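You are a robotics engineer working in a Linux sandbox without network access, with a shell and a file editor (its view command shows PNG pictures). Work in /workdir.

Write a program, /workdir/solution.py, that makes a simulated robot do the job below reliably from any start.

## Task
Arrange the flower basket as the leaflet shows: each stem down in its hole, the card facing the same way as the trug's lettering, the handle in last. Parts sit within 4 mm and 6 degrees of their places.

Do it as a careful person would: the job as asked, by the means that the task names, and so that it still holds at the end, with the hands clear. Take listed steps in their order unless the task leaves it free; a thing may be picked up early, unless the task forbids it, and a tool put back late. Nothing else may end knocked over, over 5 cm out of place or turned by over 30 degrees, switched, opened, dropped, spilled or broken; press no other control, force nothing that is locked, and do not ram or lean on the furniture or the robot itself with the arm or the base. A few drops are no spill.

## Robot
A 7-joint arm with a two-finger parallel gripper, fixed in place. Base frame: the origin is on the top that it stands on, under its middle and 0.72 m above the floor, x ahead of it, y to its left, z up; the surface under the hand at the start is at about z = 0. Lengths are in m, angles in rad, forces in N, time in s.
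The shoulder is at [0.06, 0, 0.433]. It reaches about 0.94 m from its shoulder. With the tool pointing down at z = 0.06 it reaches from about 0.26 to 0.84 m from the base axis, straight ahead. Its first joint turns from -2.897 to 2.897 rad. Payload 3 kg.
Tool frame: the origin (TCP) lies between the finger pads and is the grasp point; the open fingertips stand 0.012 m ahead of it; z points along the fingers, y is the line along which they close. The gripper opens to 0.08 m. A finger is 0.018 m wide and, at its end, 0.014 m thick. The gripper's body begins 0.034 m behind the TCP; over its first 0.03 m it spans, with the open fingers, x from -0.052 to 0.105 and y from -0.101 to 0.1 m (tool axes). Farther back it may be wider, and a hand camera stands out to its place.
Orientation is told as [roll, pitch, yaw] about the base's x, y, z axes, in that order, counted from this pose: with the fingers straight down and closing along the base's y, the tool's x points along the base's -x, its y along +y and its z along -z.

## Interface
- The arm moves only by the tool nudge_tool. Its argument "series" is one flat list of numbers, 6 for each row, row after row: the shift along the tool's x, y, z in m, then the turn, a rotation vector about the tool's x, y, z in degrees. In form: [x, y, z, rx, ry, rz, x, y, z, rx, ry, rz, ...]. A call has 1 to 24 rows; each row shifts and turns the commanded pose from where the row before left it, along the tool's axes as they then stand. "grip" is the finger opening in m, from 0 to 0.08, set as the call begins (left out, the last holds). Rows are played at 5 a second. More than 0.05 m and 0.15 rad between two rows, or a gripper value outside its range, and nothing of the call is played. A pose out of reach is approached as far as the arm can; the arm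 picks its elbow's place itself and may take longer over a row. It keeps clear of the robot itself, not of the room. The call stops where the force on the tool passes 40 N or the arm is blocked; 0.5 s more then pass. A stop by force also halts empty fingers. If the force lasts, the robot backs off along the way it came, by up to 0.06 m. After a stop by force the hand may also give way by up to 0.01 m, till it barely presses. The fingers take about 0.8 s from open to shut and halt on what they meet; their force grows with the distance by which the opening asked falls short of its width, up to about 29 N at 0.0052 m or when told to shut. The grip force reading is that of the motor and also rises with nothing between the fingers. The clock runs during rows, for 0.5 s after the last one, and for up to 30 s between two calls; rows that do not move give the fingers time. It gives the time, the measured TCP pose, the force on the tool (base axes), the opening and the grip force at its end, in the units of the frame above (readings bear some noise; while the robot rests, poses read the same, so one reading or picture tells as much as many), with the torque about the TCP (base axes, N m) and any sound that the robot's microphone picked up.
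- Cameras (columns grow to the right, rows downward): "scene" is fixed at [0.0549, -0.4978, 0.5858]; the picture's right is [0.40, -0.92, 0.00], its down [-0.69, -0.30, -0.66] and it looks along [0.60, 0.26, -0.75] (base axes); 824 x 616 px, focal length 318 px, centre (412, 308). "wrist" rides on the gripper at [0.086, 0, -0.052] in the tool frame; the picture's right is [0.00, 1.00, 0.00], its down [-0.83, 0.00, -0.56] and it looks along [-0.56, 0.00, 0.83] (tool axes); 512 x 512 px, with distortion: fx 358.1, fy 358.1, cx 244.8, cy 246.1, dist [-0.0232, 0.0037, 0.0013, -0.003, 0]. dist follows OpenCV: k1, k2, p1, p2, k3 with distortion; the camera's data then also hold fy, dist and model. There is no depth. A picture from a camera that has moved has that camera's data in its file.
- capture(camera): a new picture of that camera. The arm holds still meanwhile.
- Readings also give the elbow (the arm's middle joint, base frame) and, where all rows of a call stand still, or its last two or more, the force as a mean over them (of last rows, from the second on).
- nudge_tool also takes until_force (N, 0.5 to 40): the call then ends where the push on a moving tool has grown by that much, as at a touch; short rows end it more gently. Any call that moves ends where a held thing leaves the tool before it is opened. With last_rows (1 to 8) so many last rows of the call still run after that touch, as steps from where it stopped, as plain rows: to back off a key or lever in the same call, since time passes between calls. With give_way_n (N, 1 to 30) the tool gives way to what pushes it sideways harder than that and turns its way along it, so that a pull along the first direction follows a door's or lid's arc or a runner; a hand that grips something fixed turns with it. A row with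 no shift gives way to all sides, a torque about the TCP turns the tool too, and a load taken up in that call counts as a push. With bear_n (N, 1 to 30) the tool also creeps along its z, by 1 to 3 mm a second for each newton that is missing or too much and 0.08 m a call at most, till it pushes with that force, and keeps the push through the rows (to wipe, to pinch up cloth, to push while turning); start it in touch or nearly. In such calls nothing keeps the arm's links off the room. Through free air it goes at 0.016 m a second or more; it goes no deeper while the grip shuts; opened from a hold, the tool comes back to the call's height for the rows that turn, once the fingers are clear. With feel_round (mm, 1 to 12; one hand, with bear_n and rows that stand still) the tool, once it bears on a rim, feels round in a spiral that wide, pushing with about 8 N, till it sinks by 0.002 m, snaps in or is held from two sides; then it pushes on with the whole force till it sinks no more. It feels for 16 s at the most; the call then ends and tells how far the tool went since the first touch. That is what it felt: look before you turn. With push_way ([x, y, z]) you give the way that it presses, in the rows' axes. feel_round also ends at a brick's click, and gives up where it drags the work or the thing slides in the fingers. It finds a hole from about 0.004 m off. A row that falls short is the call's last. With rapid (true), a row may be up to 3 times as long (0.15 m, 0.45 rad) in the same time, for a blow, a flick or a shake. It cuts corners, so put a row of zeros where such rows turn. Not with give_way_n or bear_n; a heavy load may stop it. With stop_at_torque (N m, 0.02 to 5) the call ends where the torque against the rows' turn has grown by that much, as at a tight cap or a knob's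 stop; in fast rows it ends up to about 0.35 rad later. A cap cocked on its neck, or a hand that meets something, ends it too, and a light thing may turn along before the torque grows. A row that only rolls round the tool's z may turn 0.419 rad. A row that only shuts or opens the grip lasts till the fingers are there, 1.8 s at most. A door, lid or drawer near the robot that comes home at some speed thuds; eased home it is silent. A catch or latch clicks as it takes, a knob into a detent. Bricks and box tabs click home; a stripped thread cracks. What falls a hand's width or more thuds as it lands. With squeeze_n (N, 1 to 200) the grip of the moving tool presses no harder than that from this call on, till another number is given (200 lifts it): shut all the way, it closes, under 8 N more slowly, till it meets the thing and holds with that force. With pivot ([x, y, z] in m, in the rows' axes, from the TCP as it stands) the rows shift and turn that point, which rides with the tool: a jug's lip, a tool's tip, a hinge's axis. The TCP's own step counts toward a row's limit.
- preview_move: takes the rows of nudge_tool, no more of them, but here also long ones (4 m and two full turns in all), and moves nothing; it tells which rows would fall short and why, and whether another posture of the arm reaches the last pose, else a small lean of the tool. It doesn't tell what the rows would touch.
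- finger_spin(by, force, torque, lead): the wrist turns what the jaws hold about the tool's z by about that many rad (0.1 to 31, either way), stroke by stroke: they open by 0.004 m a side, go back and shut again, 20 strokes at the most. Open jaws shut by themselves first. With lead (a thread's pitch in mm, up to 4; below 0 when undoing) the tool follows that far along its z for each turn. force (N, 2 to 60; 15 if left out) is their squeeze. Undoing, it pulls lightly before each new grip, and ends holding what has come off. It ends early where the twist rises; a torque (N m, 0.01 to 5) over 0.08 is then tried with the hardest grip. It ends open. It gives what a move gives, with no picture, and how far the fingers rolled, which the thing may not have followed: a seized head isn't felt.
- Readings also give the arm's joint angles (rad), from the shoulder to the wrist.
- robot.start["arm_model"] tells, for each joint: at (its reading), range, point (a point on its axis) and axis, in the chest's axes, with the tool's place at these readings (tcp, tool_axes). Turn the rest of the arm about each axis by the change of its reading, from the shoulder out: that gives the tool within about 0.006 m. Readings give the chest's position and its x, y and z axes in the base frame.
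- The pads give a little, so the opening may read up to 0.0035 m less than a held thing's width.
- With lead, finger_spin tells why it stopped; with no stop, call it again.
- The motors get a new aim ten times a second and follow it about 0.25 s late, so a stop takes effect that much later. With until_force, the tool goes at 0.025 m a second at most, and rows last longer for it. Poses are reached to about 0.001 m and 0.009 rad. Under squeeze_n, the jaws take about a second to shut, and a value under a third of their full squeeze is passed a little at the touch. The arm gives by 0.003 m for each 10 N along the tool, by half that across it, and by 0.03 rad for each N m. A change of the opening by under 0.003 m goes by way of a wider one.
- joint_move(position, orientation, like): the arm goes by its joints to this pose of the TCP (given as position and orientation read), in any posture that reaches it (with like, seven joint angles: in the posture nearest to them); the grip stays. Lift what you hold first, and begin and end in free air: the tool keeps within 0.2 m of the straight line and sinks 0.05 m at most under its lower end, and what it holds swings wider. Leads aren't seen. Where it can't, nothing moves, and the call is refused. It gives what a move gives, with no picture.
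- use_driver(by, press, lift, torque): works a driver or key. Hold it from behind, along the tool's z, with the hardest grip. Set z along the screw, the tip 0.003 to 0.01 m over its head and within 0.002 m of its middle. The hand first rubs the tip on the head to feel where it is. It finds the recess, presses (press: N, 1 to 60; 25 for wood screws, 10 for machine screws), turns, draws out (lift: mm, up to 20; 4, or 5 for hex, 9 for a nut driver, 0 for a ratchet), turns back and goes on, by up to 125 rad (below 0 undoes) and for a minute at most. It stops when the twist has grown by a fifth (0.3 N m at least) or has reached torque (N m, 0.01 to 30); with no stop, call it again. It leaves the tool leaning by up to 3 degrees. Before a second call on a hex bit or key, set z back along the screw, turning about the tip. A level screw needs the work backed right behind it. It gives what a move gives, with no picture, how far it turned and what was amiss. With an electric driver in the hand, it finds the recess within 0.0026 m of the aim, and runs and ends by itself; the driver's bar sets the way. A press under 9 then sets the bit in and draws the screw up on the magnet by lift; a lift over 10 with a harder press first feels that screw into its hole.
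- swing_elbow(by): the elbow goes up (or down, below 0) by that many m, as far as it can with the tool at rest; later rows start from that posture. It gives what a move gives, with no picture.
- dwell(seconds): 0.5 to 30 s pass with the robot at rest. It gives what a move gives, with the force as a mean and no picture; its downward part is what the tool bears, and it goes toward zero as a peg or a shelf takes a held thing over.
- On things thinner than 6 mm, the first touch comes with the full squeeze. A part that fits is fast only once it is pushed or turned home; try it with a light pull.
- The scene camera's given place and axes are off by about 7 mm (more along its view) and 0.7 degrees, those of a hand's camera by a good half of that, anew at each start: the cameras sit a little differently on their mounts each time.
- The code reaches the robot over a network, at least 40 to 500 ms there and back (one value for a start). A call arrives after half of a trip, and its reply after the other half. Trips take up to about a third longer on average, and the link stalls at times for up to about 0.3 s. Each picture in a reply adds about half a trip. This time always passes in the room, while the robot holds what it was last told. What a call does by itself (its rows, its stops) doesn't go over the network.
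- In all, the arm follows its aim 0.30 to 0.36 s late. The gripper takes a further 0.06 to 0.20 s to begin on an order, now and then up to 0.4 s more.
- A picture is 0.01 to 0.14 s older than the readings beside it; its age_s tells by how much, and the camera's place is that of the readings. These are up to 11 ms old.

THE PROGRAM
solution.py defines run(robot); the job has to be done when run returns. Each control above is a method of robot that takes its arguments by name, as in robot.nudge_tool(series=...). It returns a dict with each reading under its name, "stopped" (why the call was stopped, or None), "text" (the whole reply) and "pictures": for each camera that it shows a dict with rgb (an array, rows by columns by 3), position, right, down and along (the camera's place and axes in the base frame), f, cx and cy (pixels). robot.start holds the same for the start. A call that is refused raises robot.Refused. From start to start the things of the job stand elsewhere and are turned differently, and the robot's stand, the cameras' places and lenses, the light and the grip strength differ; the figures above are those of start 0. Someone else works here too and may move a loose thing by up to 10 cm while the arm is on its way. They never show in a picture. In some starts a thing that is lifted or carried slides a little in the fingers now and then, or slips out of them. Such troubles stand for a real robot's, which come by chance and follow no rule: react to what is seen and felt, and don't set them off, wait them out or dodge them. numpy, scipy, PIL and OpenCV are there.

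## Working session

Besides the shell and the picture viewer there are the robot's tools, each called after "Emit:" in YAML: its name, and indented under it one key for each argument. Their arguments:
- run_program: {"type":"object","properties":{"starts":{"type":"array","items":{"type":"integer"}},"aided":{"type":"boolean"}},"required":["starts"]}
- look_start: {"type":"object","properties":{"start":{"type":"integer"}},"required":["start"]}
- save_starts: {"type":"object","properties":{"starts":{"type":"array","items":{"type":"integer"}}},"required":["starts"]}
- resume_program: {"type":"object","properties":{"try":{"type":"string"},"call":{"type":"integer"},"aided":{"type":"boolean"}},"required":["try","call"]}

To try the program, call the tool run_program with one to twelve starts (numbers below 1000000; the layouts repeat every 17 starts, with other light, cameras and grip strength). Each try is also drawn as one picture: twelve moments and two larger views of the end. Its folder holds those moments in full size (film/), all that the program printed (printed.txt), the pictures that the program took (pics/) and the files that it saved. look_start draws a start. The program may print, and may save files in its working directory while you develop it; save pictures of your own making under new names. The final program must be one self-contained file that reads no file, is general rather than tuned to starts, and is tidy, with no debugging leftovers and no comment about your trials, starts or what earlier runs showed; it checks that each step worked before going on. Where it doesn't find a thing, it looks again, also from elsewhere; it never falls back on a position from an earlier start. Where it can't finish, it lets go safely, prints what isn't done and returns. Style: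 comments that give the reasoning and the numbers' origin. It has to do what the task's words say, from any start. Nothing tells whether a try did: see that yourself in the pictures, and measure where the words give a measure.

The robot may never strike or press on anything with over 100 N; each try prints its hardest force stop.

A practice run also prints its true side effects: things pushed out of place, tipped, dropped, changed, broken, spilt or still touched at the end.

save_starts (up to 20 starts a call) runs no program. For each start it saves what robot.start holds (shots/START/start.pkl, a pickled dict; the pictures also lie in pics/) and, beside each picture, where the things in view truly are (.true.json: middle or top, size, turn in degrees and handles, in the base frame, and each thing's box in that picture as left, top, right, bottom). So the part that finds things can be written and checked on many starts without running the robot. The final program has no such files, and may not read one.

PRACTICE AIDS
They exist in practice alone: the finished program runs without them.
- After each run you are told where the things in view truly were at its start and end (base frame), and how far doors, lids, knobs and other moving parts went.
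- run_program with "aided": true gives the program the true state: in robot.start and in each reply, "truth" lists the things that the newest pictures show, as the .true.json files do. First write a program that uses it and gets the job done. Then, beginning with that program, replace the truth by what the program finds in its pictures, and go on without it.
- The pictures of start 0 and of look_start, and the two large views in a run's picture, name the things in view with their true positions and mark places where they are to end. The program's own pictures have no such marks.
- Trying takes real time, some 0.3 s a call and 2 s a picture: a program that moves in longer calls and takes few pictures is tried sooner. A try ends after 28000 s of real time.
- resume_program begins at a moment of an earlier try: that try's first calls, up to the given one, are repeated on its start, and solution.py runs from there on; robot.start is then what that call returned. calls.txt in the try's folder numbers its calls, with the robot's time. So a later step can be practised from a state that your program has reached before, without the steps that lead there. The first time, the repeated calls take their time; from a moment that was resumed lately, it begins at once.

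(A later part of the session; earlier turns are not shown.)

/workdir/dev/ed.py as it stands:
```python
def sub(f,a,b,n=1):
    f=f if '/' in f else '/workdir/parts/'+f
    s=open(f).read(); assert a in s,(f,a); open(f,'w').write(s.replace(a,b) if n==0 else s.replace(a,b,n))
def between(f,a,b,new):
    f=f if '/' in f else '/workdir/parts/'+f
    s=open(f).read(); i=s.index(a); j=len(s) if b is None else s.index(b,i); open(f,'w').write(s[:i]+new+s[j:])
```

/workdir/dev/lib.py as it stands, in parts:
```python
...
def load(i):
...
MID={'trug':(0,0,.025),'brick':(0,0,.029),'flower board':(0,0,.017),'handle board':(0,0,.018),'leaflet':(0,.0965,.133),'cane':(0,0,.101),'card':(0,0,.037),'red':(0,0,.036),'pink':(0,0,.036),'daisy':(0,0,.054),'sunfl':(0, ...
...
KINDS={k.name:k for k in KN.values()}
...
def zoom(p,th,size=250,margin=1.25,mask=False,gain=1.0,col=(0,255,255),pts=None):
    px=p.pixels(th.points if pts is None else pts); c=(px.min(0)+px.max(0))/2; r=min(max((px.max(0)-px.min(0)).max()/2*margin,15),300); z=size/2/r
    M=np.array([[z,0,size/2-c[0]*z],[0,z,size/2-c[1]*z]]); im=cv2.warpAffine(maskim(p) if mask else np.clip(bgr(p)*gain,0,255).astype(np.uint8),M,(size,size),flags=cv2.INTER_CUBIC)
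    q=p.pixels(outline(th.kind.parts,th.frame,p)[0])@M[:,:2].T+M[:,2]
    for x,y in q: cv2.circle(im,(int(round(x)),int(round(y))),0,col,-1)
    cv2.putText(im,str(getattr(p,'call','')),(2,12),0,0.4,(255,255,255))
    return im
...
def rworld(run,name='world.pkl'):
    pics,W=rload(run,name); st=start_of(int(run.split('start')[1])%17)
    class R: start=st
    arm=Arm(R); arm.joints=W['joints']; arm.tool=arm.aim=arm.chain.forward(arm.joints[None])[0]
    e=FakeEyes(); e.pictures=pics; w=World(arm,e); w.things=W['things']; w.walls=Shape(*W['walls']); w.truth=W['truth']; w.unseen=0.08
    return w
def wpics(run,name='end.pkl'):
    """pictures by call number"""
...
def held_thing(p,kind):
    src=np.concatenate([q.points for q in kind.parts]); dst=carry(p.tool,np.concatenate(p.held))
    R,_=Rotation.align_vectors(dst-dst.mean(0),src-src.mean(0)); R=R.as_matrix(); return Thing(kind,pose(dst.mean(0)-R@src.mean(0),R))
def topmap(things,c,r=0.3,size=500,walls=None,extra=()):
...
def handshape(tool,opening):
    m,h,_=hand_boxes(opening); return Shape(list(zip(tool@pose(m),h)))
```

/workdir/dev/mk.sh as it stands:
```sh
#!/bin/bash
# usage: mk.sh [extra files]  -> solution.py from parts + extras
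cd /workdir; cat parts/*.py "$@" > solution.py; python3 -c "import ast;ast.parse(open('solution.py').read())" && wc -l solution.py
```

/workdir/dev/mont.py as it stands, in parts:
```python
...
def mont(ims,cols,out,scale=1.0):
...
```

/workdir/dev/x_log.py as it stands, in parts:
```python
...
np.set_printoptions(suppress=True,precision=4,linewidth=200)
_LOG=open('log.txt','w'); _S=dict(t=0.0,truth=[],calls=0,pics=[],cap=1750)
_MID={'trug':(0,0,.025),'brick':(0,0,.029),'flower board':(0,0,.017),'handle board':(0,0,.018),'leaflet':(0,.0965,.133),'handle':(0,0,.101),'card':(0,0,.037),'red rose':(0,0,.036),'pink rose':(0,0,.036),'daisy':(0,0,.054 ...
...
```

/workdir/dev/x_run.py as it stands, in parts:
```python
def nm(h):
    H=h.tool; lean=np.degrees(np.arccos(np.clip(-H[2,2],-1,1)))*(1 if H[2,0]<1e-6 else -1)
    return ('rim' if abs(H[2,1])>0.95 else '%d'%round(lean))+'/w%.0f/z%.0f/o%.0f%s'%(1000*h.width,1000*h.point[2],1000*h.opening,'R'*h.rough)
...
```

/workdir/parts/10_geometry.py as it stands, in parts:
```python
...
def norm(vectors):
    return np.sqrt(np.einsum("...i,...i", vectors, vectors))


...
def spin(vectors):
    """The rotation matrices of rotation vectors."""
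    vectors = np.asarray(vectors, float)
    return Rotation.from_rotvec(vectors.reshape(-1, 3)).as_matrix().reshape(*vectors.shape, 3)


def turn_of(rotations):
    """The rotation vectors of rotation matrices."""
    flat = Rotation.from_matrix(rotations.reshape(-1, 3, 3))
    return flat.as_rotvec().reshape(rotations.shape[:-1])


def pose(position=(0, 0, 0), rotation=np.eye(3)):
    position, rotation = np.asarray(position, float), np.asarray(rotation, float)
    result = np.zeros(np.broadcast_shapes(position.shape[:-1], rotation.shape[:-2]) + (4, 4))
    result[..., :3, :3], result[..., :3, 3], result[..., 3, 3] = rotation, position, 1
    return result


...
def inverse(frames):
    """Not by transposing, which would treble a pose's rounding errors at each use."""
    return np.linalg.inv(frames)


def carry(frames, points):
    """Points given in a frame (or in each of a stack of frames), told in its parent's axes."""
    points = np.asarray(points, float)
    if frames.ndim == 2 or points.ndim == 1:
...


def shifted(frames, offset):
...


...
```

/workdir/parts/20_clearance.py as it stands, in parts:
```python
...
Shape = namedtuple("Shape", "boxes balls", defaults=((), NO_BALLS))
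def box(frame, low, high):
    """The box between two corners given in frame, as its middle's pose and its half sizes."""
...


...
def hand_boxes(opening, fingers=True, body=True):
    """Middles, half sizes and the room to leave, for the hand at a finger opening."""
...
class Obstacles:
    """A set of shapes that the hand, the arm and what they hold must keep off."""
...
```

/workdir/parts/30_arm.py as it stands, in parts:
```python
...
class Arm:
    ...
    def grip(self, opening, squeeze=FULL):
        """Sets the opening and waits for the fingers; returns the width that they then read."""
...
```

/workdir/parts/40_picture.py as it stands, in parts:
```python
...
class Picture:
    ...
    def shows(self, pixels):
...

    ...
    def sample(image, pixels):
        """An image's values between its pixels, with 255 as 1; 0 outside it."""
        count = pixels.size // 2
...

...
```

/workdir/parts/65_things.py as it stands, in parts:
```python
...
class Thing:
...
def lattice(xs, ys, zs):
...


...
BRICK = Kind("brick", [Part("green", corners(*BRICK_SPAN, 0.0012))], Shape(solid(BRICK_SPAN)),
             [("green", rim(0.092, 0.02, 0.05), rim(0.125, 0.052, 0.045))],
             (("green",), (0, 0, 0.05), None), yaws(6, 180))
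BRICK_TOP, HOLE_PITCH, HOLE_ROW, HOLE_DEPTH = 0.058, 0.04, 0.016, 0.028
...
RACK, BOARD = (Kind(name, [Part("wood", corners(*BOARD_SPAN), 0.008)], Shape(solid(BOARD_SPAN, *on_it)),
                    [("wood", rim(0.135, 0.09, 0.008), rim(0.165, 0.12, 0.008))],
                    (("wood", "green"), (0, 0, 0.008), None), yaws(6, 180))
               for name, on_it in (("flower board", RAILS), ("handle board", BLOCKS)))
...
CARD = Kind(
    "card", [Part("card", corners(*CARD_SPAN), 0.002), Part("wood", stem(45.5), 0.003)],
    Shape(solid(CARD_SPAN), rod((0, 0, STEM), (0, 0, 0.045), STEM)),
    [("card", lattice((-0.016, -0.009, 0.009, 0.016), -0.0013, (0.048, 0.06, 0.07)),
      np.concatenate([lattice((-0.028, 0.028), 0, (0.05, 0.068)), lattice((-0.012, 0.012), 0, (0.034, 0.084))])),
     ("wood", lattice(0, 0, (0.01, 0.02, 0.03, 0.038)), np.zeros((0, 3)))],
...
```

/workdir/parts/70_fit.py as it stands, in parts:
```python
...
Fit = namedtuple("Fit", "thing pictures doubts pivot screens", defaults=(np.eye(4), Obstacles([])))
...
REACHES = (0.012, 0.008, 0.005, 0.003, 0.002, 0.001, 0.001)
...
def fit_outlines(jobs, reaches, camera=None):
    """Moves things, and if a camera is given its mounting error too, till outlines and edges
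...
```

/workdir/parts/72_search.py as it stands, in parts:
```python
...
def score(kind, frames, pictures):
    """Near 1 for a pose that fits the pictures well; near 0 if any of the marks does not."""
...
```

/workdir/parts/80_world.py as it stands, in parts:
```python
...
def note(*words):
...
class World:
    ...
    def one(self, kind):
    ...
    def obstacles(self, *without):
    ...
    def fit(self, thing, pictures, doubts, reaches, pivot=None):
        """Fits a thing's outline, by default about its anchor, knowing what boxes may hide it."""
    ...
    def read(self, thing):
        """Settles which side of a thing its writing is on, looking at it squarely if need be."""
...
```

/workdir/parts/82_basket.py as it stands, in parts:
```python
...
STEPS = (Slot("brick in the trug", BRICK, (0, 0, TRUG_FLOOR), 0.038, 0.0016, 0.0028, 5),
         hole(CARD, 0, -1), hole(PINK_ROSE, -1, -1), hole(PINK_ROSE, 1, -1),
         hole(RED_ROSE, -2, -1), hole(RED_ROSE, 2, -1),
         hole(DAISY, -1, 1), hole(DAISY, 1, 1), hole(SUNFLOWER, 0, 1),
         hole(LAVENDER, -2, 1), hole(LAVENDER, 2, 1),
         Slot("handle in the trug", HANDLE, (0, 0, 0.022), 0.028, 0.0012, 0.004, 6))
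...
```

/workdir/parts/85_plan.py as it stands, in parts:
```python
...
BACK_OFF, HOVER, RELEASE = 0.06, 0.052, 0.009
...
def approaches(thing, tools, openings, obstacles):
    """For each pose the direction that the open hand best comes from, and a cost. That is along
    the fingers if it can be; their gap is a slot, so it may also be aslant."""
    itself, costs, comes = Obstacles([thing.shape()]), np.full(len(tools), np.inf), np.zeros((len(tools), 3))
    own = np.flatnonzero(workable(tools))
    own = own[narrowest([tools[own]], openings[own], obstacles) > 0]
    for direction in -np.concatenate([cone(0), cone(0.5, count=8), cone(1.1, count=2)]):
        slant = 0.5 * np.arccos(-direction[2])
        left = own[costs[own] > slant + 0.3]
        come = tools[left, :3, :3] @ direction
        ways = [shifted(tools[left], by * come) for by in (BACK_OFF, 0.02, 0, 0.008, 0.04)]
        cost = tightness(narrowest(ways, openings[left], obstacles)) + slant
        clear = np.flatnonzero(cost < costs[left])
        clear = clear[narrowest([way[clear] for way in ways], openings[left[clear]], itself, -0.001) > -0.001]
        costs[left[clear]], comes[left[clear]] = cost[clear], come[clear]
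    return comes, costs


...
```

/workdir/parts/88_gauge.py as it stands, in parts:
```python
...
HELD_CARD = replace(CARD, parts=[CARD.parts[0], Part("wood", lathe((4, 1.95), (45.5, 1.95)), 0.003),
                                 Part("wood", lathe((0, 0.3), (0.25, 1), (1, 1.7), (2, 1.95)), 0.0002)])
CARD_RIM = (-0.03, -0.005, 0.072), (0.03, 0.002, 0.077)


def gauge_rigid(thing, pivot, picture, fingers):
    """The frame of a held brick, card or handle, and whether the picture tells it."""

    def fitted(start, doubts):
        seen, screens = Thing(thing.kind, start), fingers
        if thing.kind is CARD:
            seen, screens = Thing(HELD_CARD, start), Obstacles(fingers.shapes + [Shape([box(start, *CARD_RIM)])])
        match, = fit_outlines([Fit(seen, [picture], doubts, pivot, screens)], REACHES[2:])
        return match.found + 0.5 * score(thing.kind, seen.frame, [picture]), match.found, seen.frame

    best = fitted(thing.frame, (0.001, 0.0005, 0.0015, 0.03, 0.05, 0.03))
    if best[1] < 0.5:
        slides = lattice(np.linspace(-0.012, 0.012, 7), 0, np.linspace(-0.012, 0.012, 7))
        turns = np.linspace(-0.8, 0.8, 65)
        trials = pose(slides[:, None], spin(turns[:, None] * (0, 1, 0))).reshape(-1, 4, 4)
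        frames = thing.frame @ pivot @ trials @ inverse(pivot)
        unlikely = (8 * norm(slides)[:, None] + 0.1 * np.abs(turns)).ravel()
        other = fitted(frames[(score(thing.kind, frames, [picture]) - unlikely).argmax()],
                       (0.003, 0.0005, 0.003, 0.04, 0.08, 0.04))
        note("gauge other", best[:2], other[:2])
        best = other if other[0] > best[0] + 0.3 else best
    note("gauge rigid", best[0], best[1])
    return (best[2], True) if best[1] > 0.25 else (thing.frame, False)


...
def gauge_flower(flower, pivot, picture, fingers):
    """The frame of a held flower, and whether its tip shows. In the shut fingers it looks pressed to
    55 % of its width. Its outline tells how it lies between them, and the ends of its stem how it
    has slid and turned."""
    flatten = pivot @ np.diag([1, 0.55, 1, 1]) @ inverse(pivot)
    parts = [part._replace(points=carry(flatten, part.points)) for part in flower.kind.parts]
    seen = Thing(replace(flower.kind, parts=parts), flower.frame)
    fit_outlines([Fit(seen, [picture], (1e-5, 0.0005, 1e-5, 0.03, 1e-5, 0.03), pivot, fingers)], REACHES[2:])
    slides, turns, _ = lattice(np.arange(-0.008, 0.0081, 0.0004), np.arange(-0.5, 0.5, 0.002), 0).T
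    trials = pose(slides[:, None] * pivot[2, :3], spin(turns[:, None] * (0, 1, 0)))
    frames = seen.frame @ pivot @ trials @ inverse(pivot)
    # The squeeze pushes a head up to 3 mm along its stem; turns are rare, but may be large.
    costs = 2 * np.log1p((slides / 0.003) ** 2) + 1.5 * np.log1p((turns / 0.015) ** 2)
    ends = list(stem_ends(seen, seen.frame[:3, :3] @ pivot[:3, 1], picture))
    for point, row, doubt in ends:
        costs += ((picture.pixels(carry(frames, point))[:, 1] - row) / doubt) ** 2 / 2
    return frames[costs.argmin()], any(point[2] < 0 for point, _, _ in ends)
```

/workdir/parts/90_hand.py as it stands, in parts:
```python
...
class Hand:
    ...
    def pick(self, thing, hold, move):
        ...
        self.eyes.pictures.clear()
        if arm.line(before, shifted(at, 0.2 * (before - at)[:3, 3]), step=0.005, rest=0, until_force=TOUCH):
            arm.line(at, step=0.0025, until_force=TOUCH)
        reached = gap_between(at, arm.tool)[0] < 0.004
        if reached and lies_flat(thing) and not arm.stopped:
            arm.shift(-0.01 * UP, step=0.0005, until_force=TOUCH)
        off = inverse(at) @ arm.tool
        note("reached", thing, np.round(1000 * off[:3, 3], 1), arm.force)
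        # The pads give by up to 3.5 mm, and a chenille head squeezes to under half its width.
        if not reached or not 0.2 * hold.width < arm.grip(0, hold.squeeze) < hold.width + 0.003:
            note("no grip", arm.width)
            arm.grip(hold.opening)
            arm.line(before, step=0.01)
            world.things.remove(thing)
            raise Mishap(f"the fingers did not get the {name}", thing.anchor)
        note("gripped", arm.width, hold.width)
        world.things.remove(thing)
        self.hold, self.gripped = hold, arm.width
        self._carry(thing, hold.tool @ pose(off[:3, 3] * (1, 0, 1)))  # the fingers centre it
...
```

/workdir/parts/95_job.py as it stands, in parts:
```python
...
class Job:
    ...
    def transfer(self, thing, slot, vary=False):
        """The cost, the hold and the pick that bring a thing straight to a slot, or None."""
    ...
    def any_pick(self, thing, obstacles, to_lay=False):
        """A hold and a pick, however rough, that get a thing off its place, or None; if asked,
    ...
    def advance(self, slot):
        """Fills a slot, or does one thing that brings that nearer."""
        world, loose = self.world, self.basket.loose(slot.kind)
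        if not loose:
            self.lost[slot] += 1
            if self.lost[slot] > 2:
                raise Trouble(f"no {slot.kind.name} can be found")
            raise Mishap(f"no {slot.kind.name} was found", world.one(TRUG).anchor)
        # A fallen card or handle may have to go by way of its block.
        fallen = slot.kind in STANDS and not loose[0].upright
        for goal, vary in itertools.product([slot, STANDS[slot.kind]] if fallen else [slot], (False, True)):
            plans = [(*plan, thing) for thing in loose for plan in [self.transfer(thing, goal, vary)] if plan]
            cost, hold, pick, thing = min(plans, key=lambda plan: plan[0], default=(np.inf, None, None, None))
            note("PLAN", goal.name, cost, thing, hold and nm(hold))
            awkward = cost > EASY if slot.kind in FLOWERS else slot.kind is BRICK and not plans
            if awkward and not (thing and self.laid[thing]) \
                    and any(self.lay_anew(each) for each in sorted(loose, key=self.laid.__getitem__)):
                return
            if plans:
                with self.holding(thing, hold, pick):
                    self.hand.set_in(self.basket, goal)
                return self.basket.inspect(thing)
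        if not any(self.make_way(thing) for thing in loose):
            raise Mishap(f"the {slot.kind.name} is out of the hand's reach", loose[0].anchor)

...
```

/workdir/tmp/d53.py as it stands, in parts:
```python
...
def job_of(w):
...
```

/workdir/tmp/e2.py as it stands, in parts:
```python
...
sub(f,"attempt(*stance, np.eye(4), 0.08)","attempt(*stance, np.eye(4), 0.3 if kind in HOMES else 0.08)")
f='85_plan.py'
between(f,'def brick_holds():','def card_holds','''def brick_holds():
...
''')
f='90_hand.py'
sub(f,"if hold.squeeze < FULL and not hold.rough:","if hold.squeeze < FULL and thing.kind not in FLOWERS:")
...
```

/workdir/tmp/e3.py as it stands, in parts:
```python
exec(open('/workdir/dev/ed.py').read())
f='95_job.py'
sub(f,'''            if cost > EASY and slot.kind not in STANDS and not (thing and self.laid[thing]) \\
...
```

```bash
cd /workdir; export OMP_NUM_THREADS=1; cat > tmp/g1.py <<'EOF'
exec(open('dev/lib.py').read())
K=KINDS[sys.argv[1]]; fn='tmp/g_%s.pkl'%K.name
if os.path.exists(fn) and len(sys.argv)<3: D=pickle.load(open(fn,'rb'))
else:
    D=[]
    for d in sorted(glob.glob('runs/'+sys.argv[2])):
        calls=[int(l[1:].split('|')[0]) for l in open(d+'/log.txt') if 'gauge <'+K.name in l]
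        if not calls: continue
        P,W=wpics(d[5:])
        for c in calls[:2]:
            t=[t for t in P[c].truth if {'handle':'cane'}.get(K.name,K.name) in t['name']][:1]
            D.append((d[5:],c,P[c],held_thing(P[c],K).frame,t))
    pickle.dump(D,open(fn,'wb'))
ims=[]; t0=time.process_time()
for r,c,p,f,t in D:
    grasp=inverse(f)@p.tool; pivot=pose((0,-0.0013,0.066) if K is CARD else grasp[:3,3],grasp[:3,:3])
    middles, halves, _ = hand_boxes(p.width, body=False)
    fingers = Obstacles([Shape(list(zip(p.tool @ pose(middles), halves)))]); out=[]; ax=int(K is CARD)
    for k,(dx,dz,a) in enumerate([(0,0,0),(-.004,-.001,0),(0,0,0.08),(0,0.006,-0.08),(0,-0.005,0),(0,0,.2),(0.002,0.003,-.25),(0.005,-0.008,.5)]):
        f0=f@pivot@pose((dx,0,dz),spin((0,a,0)))@inverse(pivot)
        g,sure=gauge_rigid(Thing(K,f0),pivot,p,fingers)
        e=1000*(carry(g,MID[{'handle':'cane'}.get(K.name,K.name)])-t[0]['centre'])@f[:3,:3]
        out.append('%4.1f,%4.1f,%4.1f%s'%(e[ax],e[2],np.degrees(turn_of((inverse(f@pivot)@g@pivot)[:3,:3])[1]),' ?'[not sure]))
        if k==0: ims.append(zoom(p,Thing(K,g),300))
    print(r[9:],'|'.join(out),t[0].get('tilt'))
print(time.process_time()-t0)
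mont(ims,4,'tmp/v1.png')
EOF
python3 -W ignore tmp/g1.py brick '024*'; cat > tmp/e6.py <<'EOF'
exec(open('/workdir/dev/ed.py').read())
f='88_gauge.py'
between(f,'    best = fitted(thing.frame','def stem_ends','''    # Mostly it sits as it was taken, so other starts for the fit have to do clearly better: some
    # turns, and the slide and turn at which its colours match best.
    slides, turns = lattice(np.linspace(-0.012, 0.012, 7), 0, np.linspace(-0.012, 0.012, 7)), np.linspace(-0.8, 0.8, 65)
    frames = thing.frame @ pivot @ pose(slides[:, None], spin(turns[:, None] * (0, 1, 0))) @ inverse(pivot)
    unlikely, flat = 8 * norm(slides)[:, None] + 0.1 * np.abs(turns), frames.reshape(-1, 4, 4)
    starts = [*frames[len(slides) // 2, 17:48:5], flat[(score(thing.kind, flat, [picture]) - unlikely.ravel()).argmax()]]
    best = fitted(thing.frame, (0.001, 0.0005, 0.0015, 0.03, 0.05, 0.03))
    other = max((fitted(start, (0.003, 0.0005, 0.003, 0.03, 0.08, 0.03)) for start in starts), key=lambda each: each[0])
    note("gauge rigid", best[:2], other[:2])
    _, found, frame = other if other[0] > best[0] + 0.12 else best
    return (frame, True) if found > 0.25 else (thing.frame, False)


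''')
EOF
python3 tmp/e6.py; echo; python3 -W ignore tmp/g1.py card '024*';  python3 -W ignore tmp/g1.py brick
```

```text
51 -0.6,-0.4, 0.1 | 3.4,-0.4, 0.0 |-0.6,-0.5, 0.1 |-1.2,-0.5, 0.1 |-0.5,-0.3,-0.1 |-3.6,-0.0, 7.1 |12.7,-0.5, 0.1 |-4.8, 1.7, 5.0  0
52 -0.0, 0.2,-0.3 | 4.0, 0.3,-0.3 |-0.1, 0.2,-0.2 |-0.6, 0.1,-0.1 | 0.0, 0.4,-0.4 |-0.1, 0.1,-0.2 | 0.9,-0.6,-7.6 | 5.2, 0.2,-0.2  0
53 -3.0,-0.5,-2.6 |-0.9, 3.7, 1.8 |-5.6, 3.0, 2.7 |-3.0,-0.8,-2.4 |-1.8, 2.2, 3.1 |-0.0,-0.7,-2.4 |-4.0,-0.5,-2.7 |-21.3,17.1,28.6? 2
54 -0.4,-0.2,-0.3 |-0.3,-0.2,-0.2 |-0.4,-0.2,-0.3 |-0.4,-0.2,-0.3 |-0.4,-0.2,-0.3 |-0.4,-0.2,-0.3 |-0.4,-0.2,-0.3 |-0.4,-0.2,-0.3  0
57  0.8,-0.3, 0.3 | 5.0,-0.4, 0.3 | 0.7,-0.4, 0.4 |-1.3,-0.9, 0.8 | 2.3, 0.4,-0.3 | 0.5,-0.5, 0.6 |-2.2,-0.2, 0.1 |-15.0,14.9,28.6? 0
60 -0.3,-0.5,-0.0 | 3.7,-0.4,-0.1 |-0.5,-0.5,-0.0 |-0.6,-0.6, 0.0 |-0.2,-0.2,-0.2 |-0.7,-0.5, 0.0 |-2.5,-0.5,-0.1 |-4.3,-0.5, 0.0  0
61  0.1, 0.4, 0.2 | 4.1, 0.4, 0.2 | 0.1, 0.4, 0.3 | 1.4,-2.6,-3.4 | 0.2, 0.6, 0.1 | 0.1, 0.3, 0.3 | 1.8,-1.2,-8.7 | 1.6, 0.4, 0.2  0
66 -0.3,-0.6,-0.0 | 3.7,-0.6,-0.1 |-1.4, 1.5, 2.7 |-0.9,-0.7, 0.1 |-0.2,-0.5,-0.2 |-0.3,-0.6,-0.0 | 1.3,-4.7,-7.7 |-14.2,22.8,28.6? 0
2.3030345820000004

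51 -1.6, 1.6,-0.4 | 0.8, 0.3, 1.3 |-1.3, 1.4,-0.1 | 2.8,-6.4,-6.1 |-2.9, 2.4,-1.0 |-1.4, 1.5,-0.2 | 2.6, 1.2,-12.8 |-23.1, 8.5,28.6? 1
52 -1.0, 0.1,-1.1 | 1.3,-1.3, 0.6 |-0.9, 0.0,-0.8 | 5.7,-13.8,-10.5 |-3.3, 3.9, 1.0 |-1.0, 0.1,-1.1 | 1.5, 0.0,-10.6 |-6.5, 7.9, 2.0  1
53 -0.5, 0.5,-1.5 | 1.9,-1.0, 0.1 |-0.3, 0.5,-1.3 | 1.0,-1.9,-2.9 |-1.8, 1.8,-1.8 |-1.0, 1.0,-2.4 |-1.1, 1.0,-2.1 |-11.2, 6.3, 7.0  1
54 -1.1, 0.0,-0.5 |-1.0,-0.0,-0.5 |-1.0,-0.1,-0.3 | 0.1,-1.9,-1.6 |-1.0,-0.0,-0.5 |-1.0,-0.1,-0.5 | 1.3,-0.1,-9.6 |-2.4, 1.0,-1.2  2
57  0.3, 0.9,-1.0 | 0.1, 5.4, 5.1 | 0.4, 0.8,-0.7 | 1.2,-0.1,-1.4 |-1.8, 7.2, 4.7 | 0.7, 0.6,-0.8 | 0.7, 0.6,-0.7 |-5.0, 8.9, 1.6  1
60  1.5, 0.7,-2.6 |-0.8,-0.7,-1.0 | 1.3, 0.6,-2.3 | 0.5,-0.9,-3.4 | 2.7, 1.6,-3.1 | 0.9, 0.4,-2.2 | 1.2, 0.2,-3.2 |12.7, 6.4, 6.5  0
61  0.2, 0.7,-1.8 | 3.5,-1.3,-0.0 | 0.5, 0.6,-1.6 | 3.2,-1.2,-0.6 | 3.4,-1.2,-0.3 | 1.4, 0.1,-1.0 | 2.1,-0.7,-1.4 | 4.1,-0.0,-9.4  2
66 -1.0, 0.2,-1.9 | 1.4,-1.3,-0.3 |-0.8, 0.2,-1.6 | 0.1,-0.7,-2.0 | 2.6,-2.1, 0.2 |-0.5,-0.1,-1.5 | 2.5,-10.6,-12.5 |-22.3,10.0,28.6? 2
19.226794995
51 -0.6,-0.4, 0.1 | 3.4,-0.4, 0.0 |-0.6,-0.5, 0.1 |-1.2,-0.5, 0.1 |-0.5,-0.3,-0.1 |-0.6,-0.4, 0.0 |-2.3,-0.4, 0.1 |-6.4,-0.4, 0.0  0
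52 -0.0, 0.2,-0.3 | 4.0, 0.3,-0.3 |-0.1, 0.2,-0.2 |-0.6, 0.1,-0.1 | 0.0, 0.4,-0.4 |-0.1, 0.1,-0.2 | 5.8, 0.2,-0.2 | 5.2, 0.2,-0.2  0
53 -3.0,-0.5,-2.6 | 1.9,-0.5,-2.5 |-1.9,-0.7,-2.5 |-3.0,-0.8,-2.4 |-1.7,-0.6,-2.6 |-1.9,-0.6,-2.5 |-4.0,-0.5,-2.7 |-21.3,17.1,28.6? 2
54 -0.4,-0.2,-0.3 |-0.3,-0.2,-0.2 |-0.4,-0.2,-0.3 |-0.4,-0.2,-0.3 |-0.4,-0.2,-0.3 |-0.4,-0.2,-0.3 |-0.4,-0.2,-0.3 |-0.4,-0.2,-0.3  0
57  0.8,-0.3, 0.3 | 5.0,-0.4, 0.3 | 0.7,-0.4, 0.4 |-1.3,-0.9, 0.8 | 2.3, 0.4,-0.3 | 0.5,-0.5, 0.6 |-2.2,-0.2, 0.1 |-1.3,-0.2, 0.2  0
60 -0.3,-0.5,-0.0 | 3.7,-0.4,-0.1 |-0.5,-0.5,-0.0 |-0.6,-0.6, 0.0 |-0.2,-0.2,-0.2 |-0.7,-0.5, 0.0 |-2.5,-0.5,-0.1 |-4.3,-0.5, 0.0  0
61  0.1, 0.4, 0.2 | 4.1, 0.4, 0.2 | 0.1, 0.4, 0.3 | 8.7, 0.3, 0.3 | 0.2, 0.6, 0.1 | 0.1, 0.3, 0.3 |-2.4, 0.4, 0.2 | 1.7, 0.4, 0.2  0
66 -0.3,-0.6,-0.0 | 3.7,-0.6,-0.1 |-0.2,-0.6,-0.1 |-0.9,-0.7, 0.1 |-0.2,-0.5,-0.2 |-0.2,-0.6,-0.1 |-2.1,-0.6,-0.0 |-14.2,22.8,28.6? 0
6.727694346
```

View /workdir/tmp/v1.png

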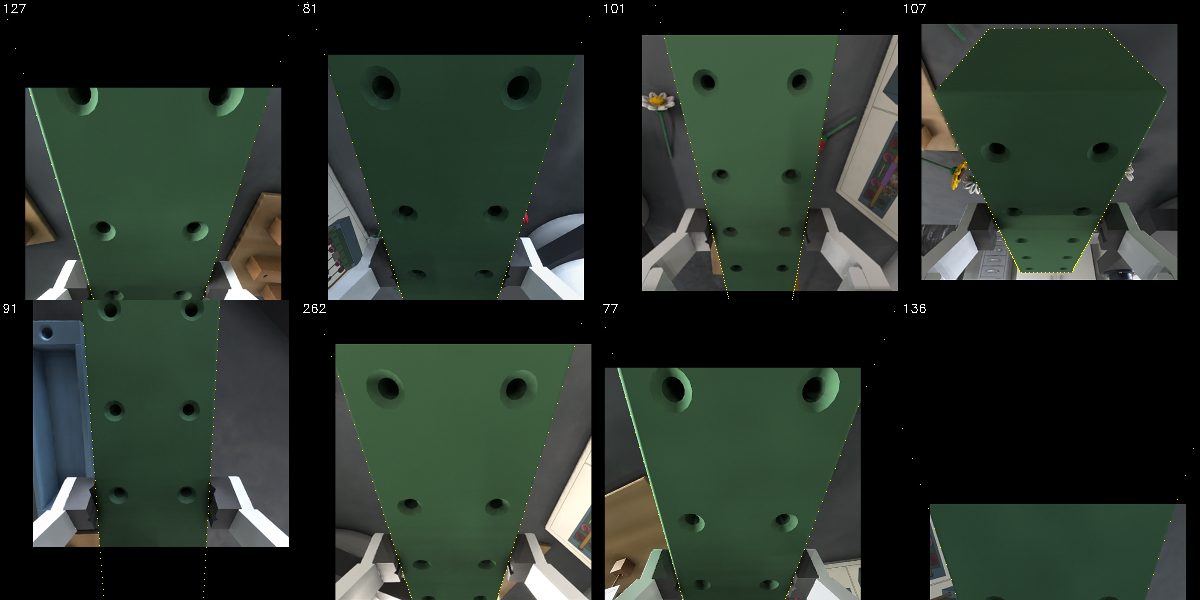

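```bash
cd /workdir; export OMP_NUM_THREADS=1; cat > tmp/e7.py <<'EOF'
exec(open('/workdir/dev/ed.py').read())
f='88_gauge.py'
between(f,'def gauge_rigid','def stem_ends','''def slipped(frame, pivot, slides, turns):
    """The frames of a held thing after some slides along its own z and turns between the pads."""
    return frame @ pivot @ pose(slides[:, None] * pivot[2, :3], spin(turns[:, None] * (0, 1, 0))) @ inverse(pivot)


def by_holes(frame, picture):
    """A held brick's frame, slid along till its holes lie on the dark spots: its ends seldom show."""
    slides = np.arange(-0.016, 0.016, 0.0002)[:, None] * frame[:3, 0]
    bores = lattice(HOLE_PITCH * np.arange(-2, 3), (-HOLE_ROW, HOLE_ROW), BRICK_TOP - BORE)
    pixels = picture.pixels(carry(frame, bores)[:, None] + slides)
    shades = np.log(picture.sample(picture.rgb, pixels)[picture.shows(pixels).all(1), :, 1] + 0.02)
    dip = ndimage.gaussian_filter1d(shades.sum(0) - np.median(shades.sum(0)), 8)
    note("holes", len(shades), dip.min(), 1000 * norm(slides[dip.argmin()]))
    return shifted(frame, slides[dip.argmin()]) if dip.min() < -0.5 else frame


def gauge_rigid(thing, pivot, picture, fingers):
    """The frame of a held brick, card or handle, and whether the picture tells it."""

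    def fitted(start, cost):
        seen, screens = Thing(thing.kind, start), fingers
        if thing.kind is CARD:
            seen, screens = Thing(HELD_CARD, start), Obstacles(fingers.shapes + [Shape([box(start, *CARD_RIM)])])
        doubts = (0.001, 0.0005, 0.002, 0.03, 0.05, 0.03)
        match, = fit_outlines([Fit(seen, [picture], doubts, pivot, screens)], REACHES[2:])
        return match.found - cost, seen.frame

    # Mostly it sits as it was taken, so a fit from another start has to be clearly better.
    fits = [fitted(thing.frame, 0)]
    if fits[0][0] < 0.9:
        slides, turns, _ = lattice(np.linspace(-0.012, 0.008, 6), np.linspace(-0.7, 0.7, 15), 0).T
        fits += map(fitted, slipped(thing.frame, pivot, slides, turns), 0.05 + 4 * np.abs(slides) + 0.2 * np.abs(turns))
    merit, frame = max(fits, key=lambda fit: fit[0])
    note("gauge rigid", fits[0][0], merit)
    if merit < 0.25:
        return thing.frame, False
    return by_holes(frame, picture) if thing.kind is BRICK else frame, True


''')
sub(f,'''    trials = pose(slides[:, None] * pivot[2, :3], spin(turns[:, None] * (0, 1, 0)))
    frames = seen.frame @ pivot @ trials @ inverse(pivot)
''','''    frames = slipped(seen.frame, pivot, slides, turns)
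''')
sub(f,"CARD_RIM = (-0.03, -0.005, 0.072), (0.03, 0.002, 0.077)\n","CARD_RIM = (-0.03, -0.005, 0.072), (0.03, 0.002, 0.077)\nBORE = 0.002  # a hole looks dark from this far down, under its chamfer\n")
EOF
python3 tmp/e7.py; sed -i "s/^ims=\[\]; t0/N=[]\ndef note(*w): N.append(np.round(w[1:],2))\nims=[]; t0/; s/if k==0: ims.append/if k==0: first=N[-1-(K is BRICK):]; ims.append/; s/t\[0\].get('tilt'))/*first)/" tmp/g1.py; (python3 -W ignore tmp/g1.py card > tmp/o1.txt &  python3 -W ignore tmp/g1.py brick; wait; cat tmp/o1.txt)
```

```text
51  0.4,-0.4, 0.1 | 0.4,-0.4, 0.1 | 0.4,-0.5, 0.1 | 0.4,-0.5, 0.1 | 0.4,-0.4, 0.0 | 0.3,-0.5, 0.2 | 0.3,-0.2,-0.2 | 0.3,-0.4, 0.1  [0.88 0.88] [ 6.   -5.04  1.  ]
52  0.4, 0.2,-0.3 | 0.4, 0.2,-0.3 | 0.5, 0.2,-0.2 | 0.6, 0.1,-0.2 | 0.4, 0.3,-0.3 | 0.5, 0.1,-0.2 | 0.4, 0.2,-0.2 | 0.2, 0.3,-0.4  [0.98 0.98] [ 4.  -4.5  0.4]
53  0.4,-0.5,-2.5 |-0.5,-0.4,-2.6 | 0.7,-0.6,-2.4 | 0.8,-0.6,-2.4 |-0.5,-0.1,-2.8 | 0.4,-0.5,-2.5 | 0.4,-0.4,-2.6 |-0.1,-0.3,-2.7  [0.99 0.99] [ 6.   -5.84  3.4 ]
54  0.8,-0.2,-0.3 | 0.9,-0.2,-0.2 | 0.8,-0.2,-0.3 | 0.8,-0.2,-0.3 | 0.8,-0.2,-0.3 | 0.8,-0.2,-0.2 | 1.0,-0.2,-0.3 | 0.8,-0.2,-0.3  [0.98 0.98] [10.   -5.19  1.2 ]
57  0.2,-0.3, 0.3 | 0.2,-0.4, 0.3 | 0.1,-0.4, 0.4 | 0.2,-0.5, 0.4 | 0.2,-0.1, 0.0 | 0.1,-0.5, 0.5 | 0.3,-0.2, 0.0 | 0.1,-0.9, 1.1  [1. 1.] [ 4.   -6.24  0.6 ]
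60  0.3,-0.5,-0.0 | 0.3,-0.5,-0.0 | 0.5,-0.5, 0.0 | 0.4,-0.5, 0.0 | 0.3,-0.4,-0.1 | 0.3,-0.5, 0.0 | 0.5,-0.5,-0.1 | 1.6,-0.6, 0.1  [1. 1.] [ 4.   -4.12  0.6 ]
61  1.1, 0.4, 0.2 | 1.1, 0.4, 0.2 | 1.1, 0.4, 0.3 | 1.2, 0.3, 0.3 | 0.9, 0.5, 0.1 | 1.3, 0.3, 0.3 | 1.1, 0.4, 0.2 | 2.5, 0.3, 0.3  [1. 1.] [ 4.   -3.54  1.  ]
66 -0.3,-0.6,-0.0 |-0.3,-0.6,-0.0 |-0.1,-0.7, 0.0 |-0.3,-0.7, 0.0 |-0.2,-0.6,-0.1 |-0.2,-0.7, 0.0 |-0.2,-0.5,-0.2 |-0.3,-0.5,-0.2  [1. 1.] [ 6.   -5.92  0.  ]
24.371183537
51 -1.9, 1.7,-0.6 | 0.9, 0.2, 1.4 |-1.6, 1.6,-0.2 |-1.2, 1.4,-0.2 |-2.7, 2.3,-0.9 |-1.5, 1.5,-0.1 |-4.1, 3.0,-2.0 |-6.8, 4.6,-3.7  [0.85 0.85]
52 -1.1, 0.2,-1.2 | 1.5,-1.5, 0.6 |-1.0, 0.1,-0.8 |-1.0, 0.2,-1.2 |-1.7, 0.6,-1.5 |-1.1, 0.2,-1.2 |-3.3, 1.7,-2.9 |-7.8, 8.6, 0.9  [0.99 0.99]
53 -0.5, 0.6,-1.6 | 2.2,-1.2, 0.2 |-0.4, 0.5,-1.3 |-0.5, 0.6,-1.6 |-1.4, 1.4,-1.7 |-0.5, 0.6,-1.6 |-2.8, 2.1,-3.1 |-5.6, 4.3,-4.0  [0.99 0.99]
54 -1.1, 0.0,-0.5 | 1.6,-2.0, 1.1 |-1.0,-0.1,-0.3 |-0.8,-0.2,-0.7 |-1.7, 0.4,-0.9 |-0.9,-0.1,-0.2 |-3.1, 1.4,-1.8 |-7.3, 4.4,-4.0  [1. 1.]
57  0.2, 1.0,-1.1 | 2.5,-0.9,-0.2 | 0.3, 0.9,-0.7 | 0.2, 1.0,-1.2 |-0.4, 1.5,-1.4 | 0.3, 0.8,-0.6 |-1.9, 2.4,-2.9 |-5.1, 5.3,-3.4  [1. 1.]
60  1.5, 0.7,-2.6 |-1.8,-1.7,-1.1 | 1.3, 0.6,-2.3 | 1.3, 0.6,-2.6 | 2.1, 1.1,-2.9 | 1.5, 0.7,-2.6 | 3.8, 2.1,-4.2 | 7.6, 4.5,-6.2  [1. 1.]
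61  0.1, 0.7,-1.9 | 3.7,-1.3, 0.2 | 0.4, 0.6,-1.6 | 0.7, 0.4,-1.7 |-0.9, 1.2,-2.5 | 0.1, 0.7,-1.9 |-1.9, 1.7,-3.4 |-6.4, 4.1,-6.0  [0.97 0.97]
66 -1.0, 0.3,-1.9 | 1.8,-1.5,-0.2 |-0.9, 0.2,-1.7 |-0.7, 0.1,-1.9 |-1.6, 0.7,-2.2 |-1.0, 0.3,-1.9 |-3.2, 1.7,-3.4 |-7.4, 4.4,-5.5  [0.98 0.98]
93.249916392
```

```bash
cd /workdir; export OMP_NUM_THREADS=1; cat > tmp/e8.py <<'EOF'
exec(open('/workdir/dev/ed.py').read())
sub('88_gauge.py',"BORE = 0.002 ","BORE = 0.0015 ")
sub('85_plan.py',"for by in (BACK_OFF, 0.02, 0, 0.008, 0.04)]","for by in (BACK_OFF, 0.021, 0, 0.007, 0.04, 0.014, 0.029)]")
sub('90_hand.py','''        # The pads give by up to 3.5 mm, and a chenille head squeezes to under half its width.
        if not reached or not 0.2 * hold.width < arm.grip(0, hold.squeeze) < hold.width + 0.003:
''','''        # The pads give by up to 3.5 mm, and a chenille head squeezes to under half its width. A
        # brick that is taken aslant only swings into line once it is off the table.
        widest = hold.width + (0.008 if thing.kind is BRICK and hold.rough else 0.003)
        if not reached or not 0.2 * hold.width < arm.grip(0, hold.squeeze) < widest:
''')
sub('95_job.py',"slot.kind is BRICK and not plans","slot.kind is BRICK and vary and not plans")
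EOF
python3 tmp/e8.py; cat > tmp/d60.py <<'EOF'
exec(open('tmp/d53.py').read())
exec(open('/workdir/dev/x_run.py').read().split('def _key')[0])
w=rworld('024_start60'); arm=w.arm; th=w.one(BRICK); ob=w.obstacles(th); job=job_of(w)
print(inverse(w.one(BOARD).frame)@th.frame)
for v in (0,1):
    t0=time.process_time(); p=job.transfer(th,STEPS[0],v); print(p and (p[0],nm(p[1]),p[1].point,p[2].joints),time.process_time()-t0)
h,m=job.any_pick(th,ob,True); print(nm(h),h.point,m.cost,m.joints,m.stops[1][:3,2])
cv2.imwrite('tmp/v1.png',topmap(w.things,(0.25,-0.15),0.3,500,extra=[handshape(m.stops[1],0.08)]))
EOF
python3 -W ignore tmp/d60.py
```

```text
[[-1.     -0.0063  0.      0.0461]
 [ 0.0063 -1.      0.     -0.0425]
 [ 0.      0.      1.      0.008 ]
 [ 0.      0.      0.      1.    ]]
None 1.555891141
(np.float64(2.2095342972758107), '18/w54/z54/o80', array([0.025, 0.   , 0.054]), array([ 0.2155,  0.6795, -0.7051,  2.8604,  2.0509,  0.1788,  0.0913])) 16.369683103
-24/w54/z46/o80R [0.025 0.    0.046] 1.8055322365654418 [-1.8506  0.2715  0.2975  2.8545  1.464   0.4124 -0.5046] [ 0.4692  0.0216 -0.8828]
```

```bash
cd /workdir; cp -r parts tmp/parts_025; sed -i "s/cap=1750/cap=2300/" dev/x_log.py; dev/mk.sh dev/x_log.py dev/x_run.py
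```

```text
2928 solution.py
```

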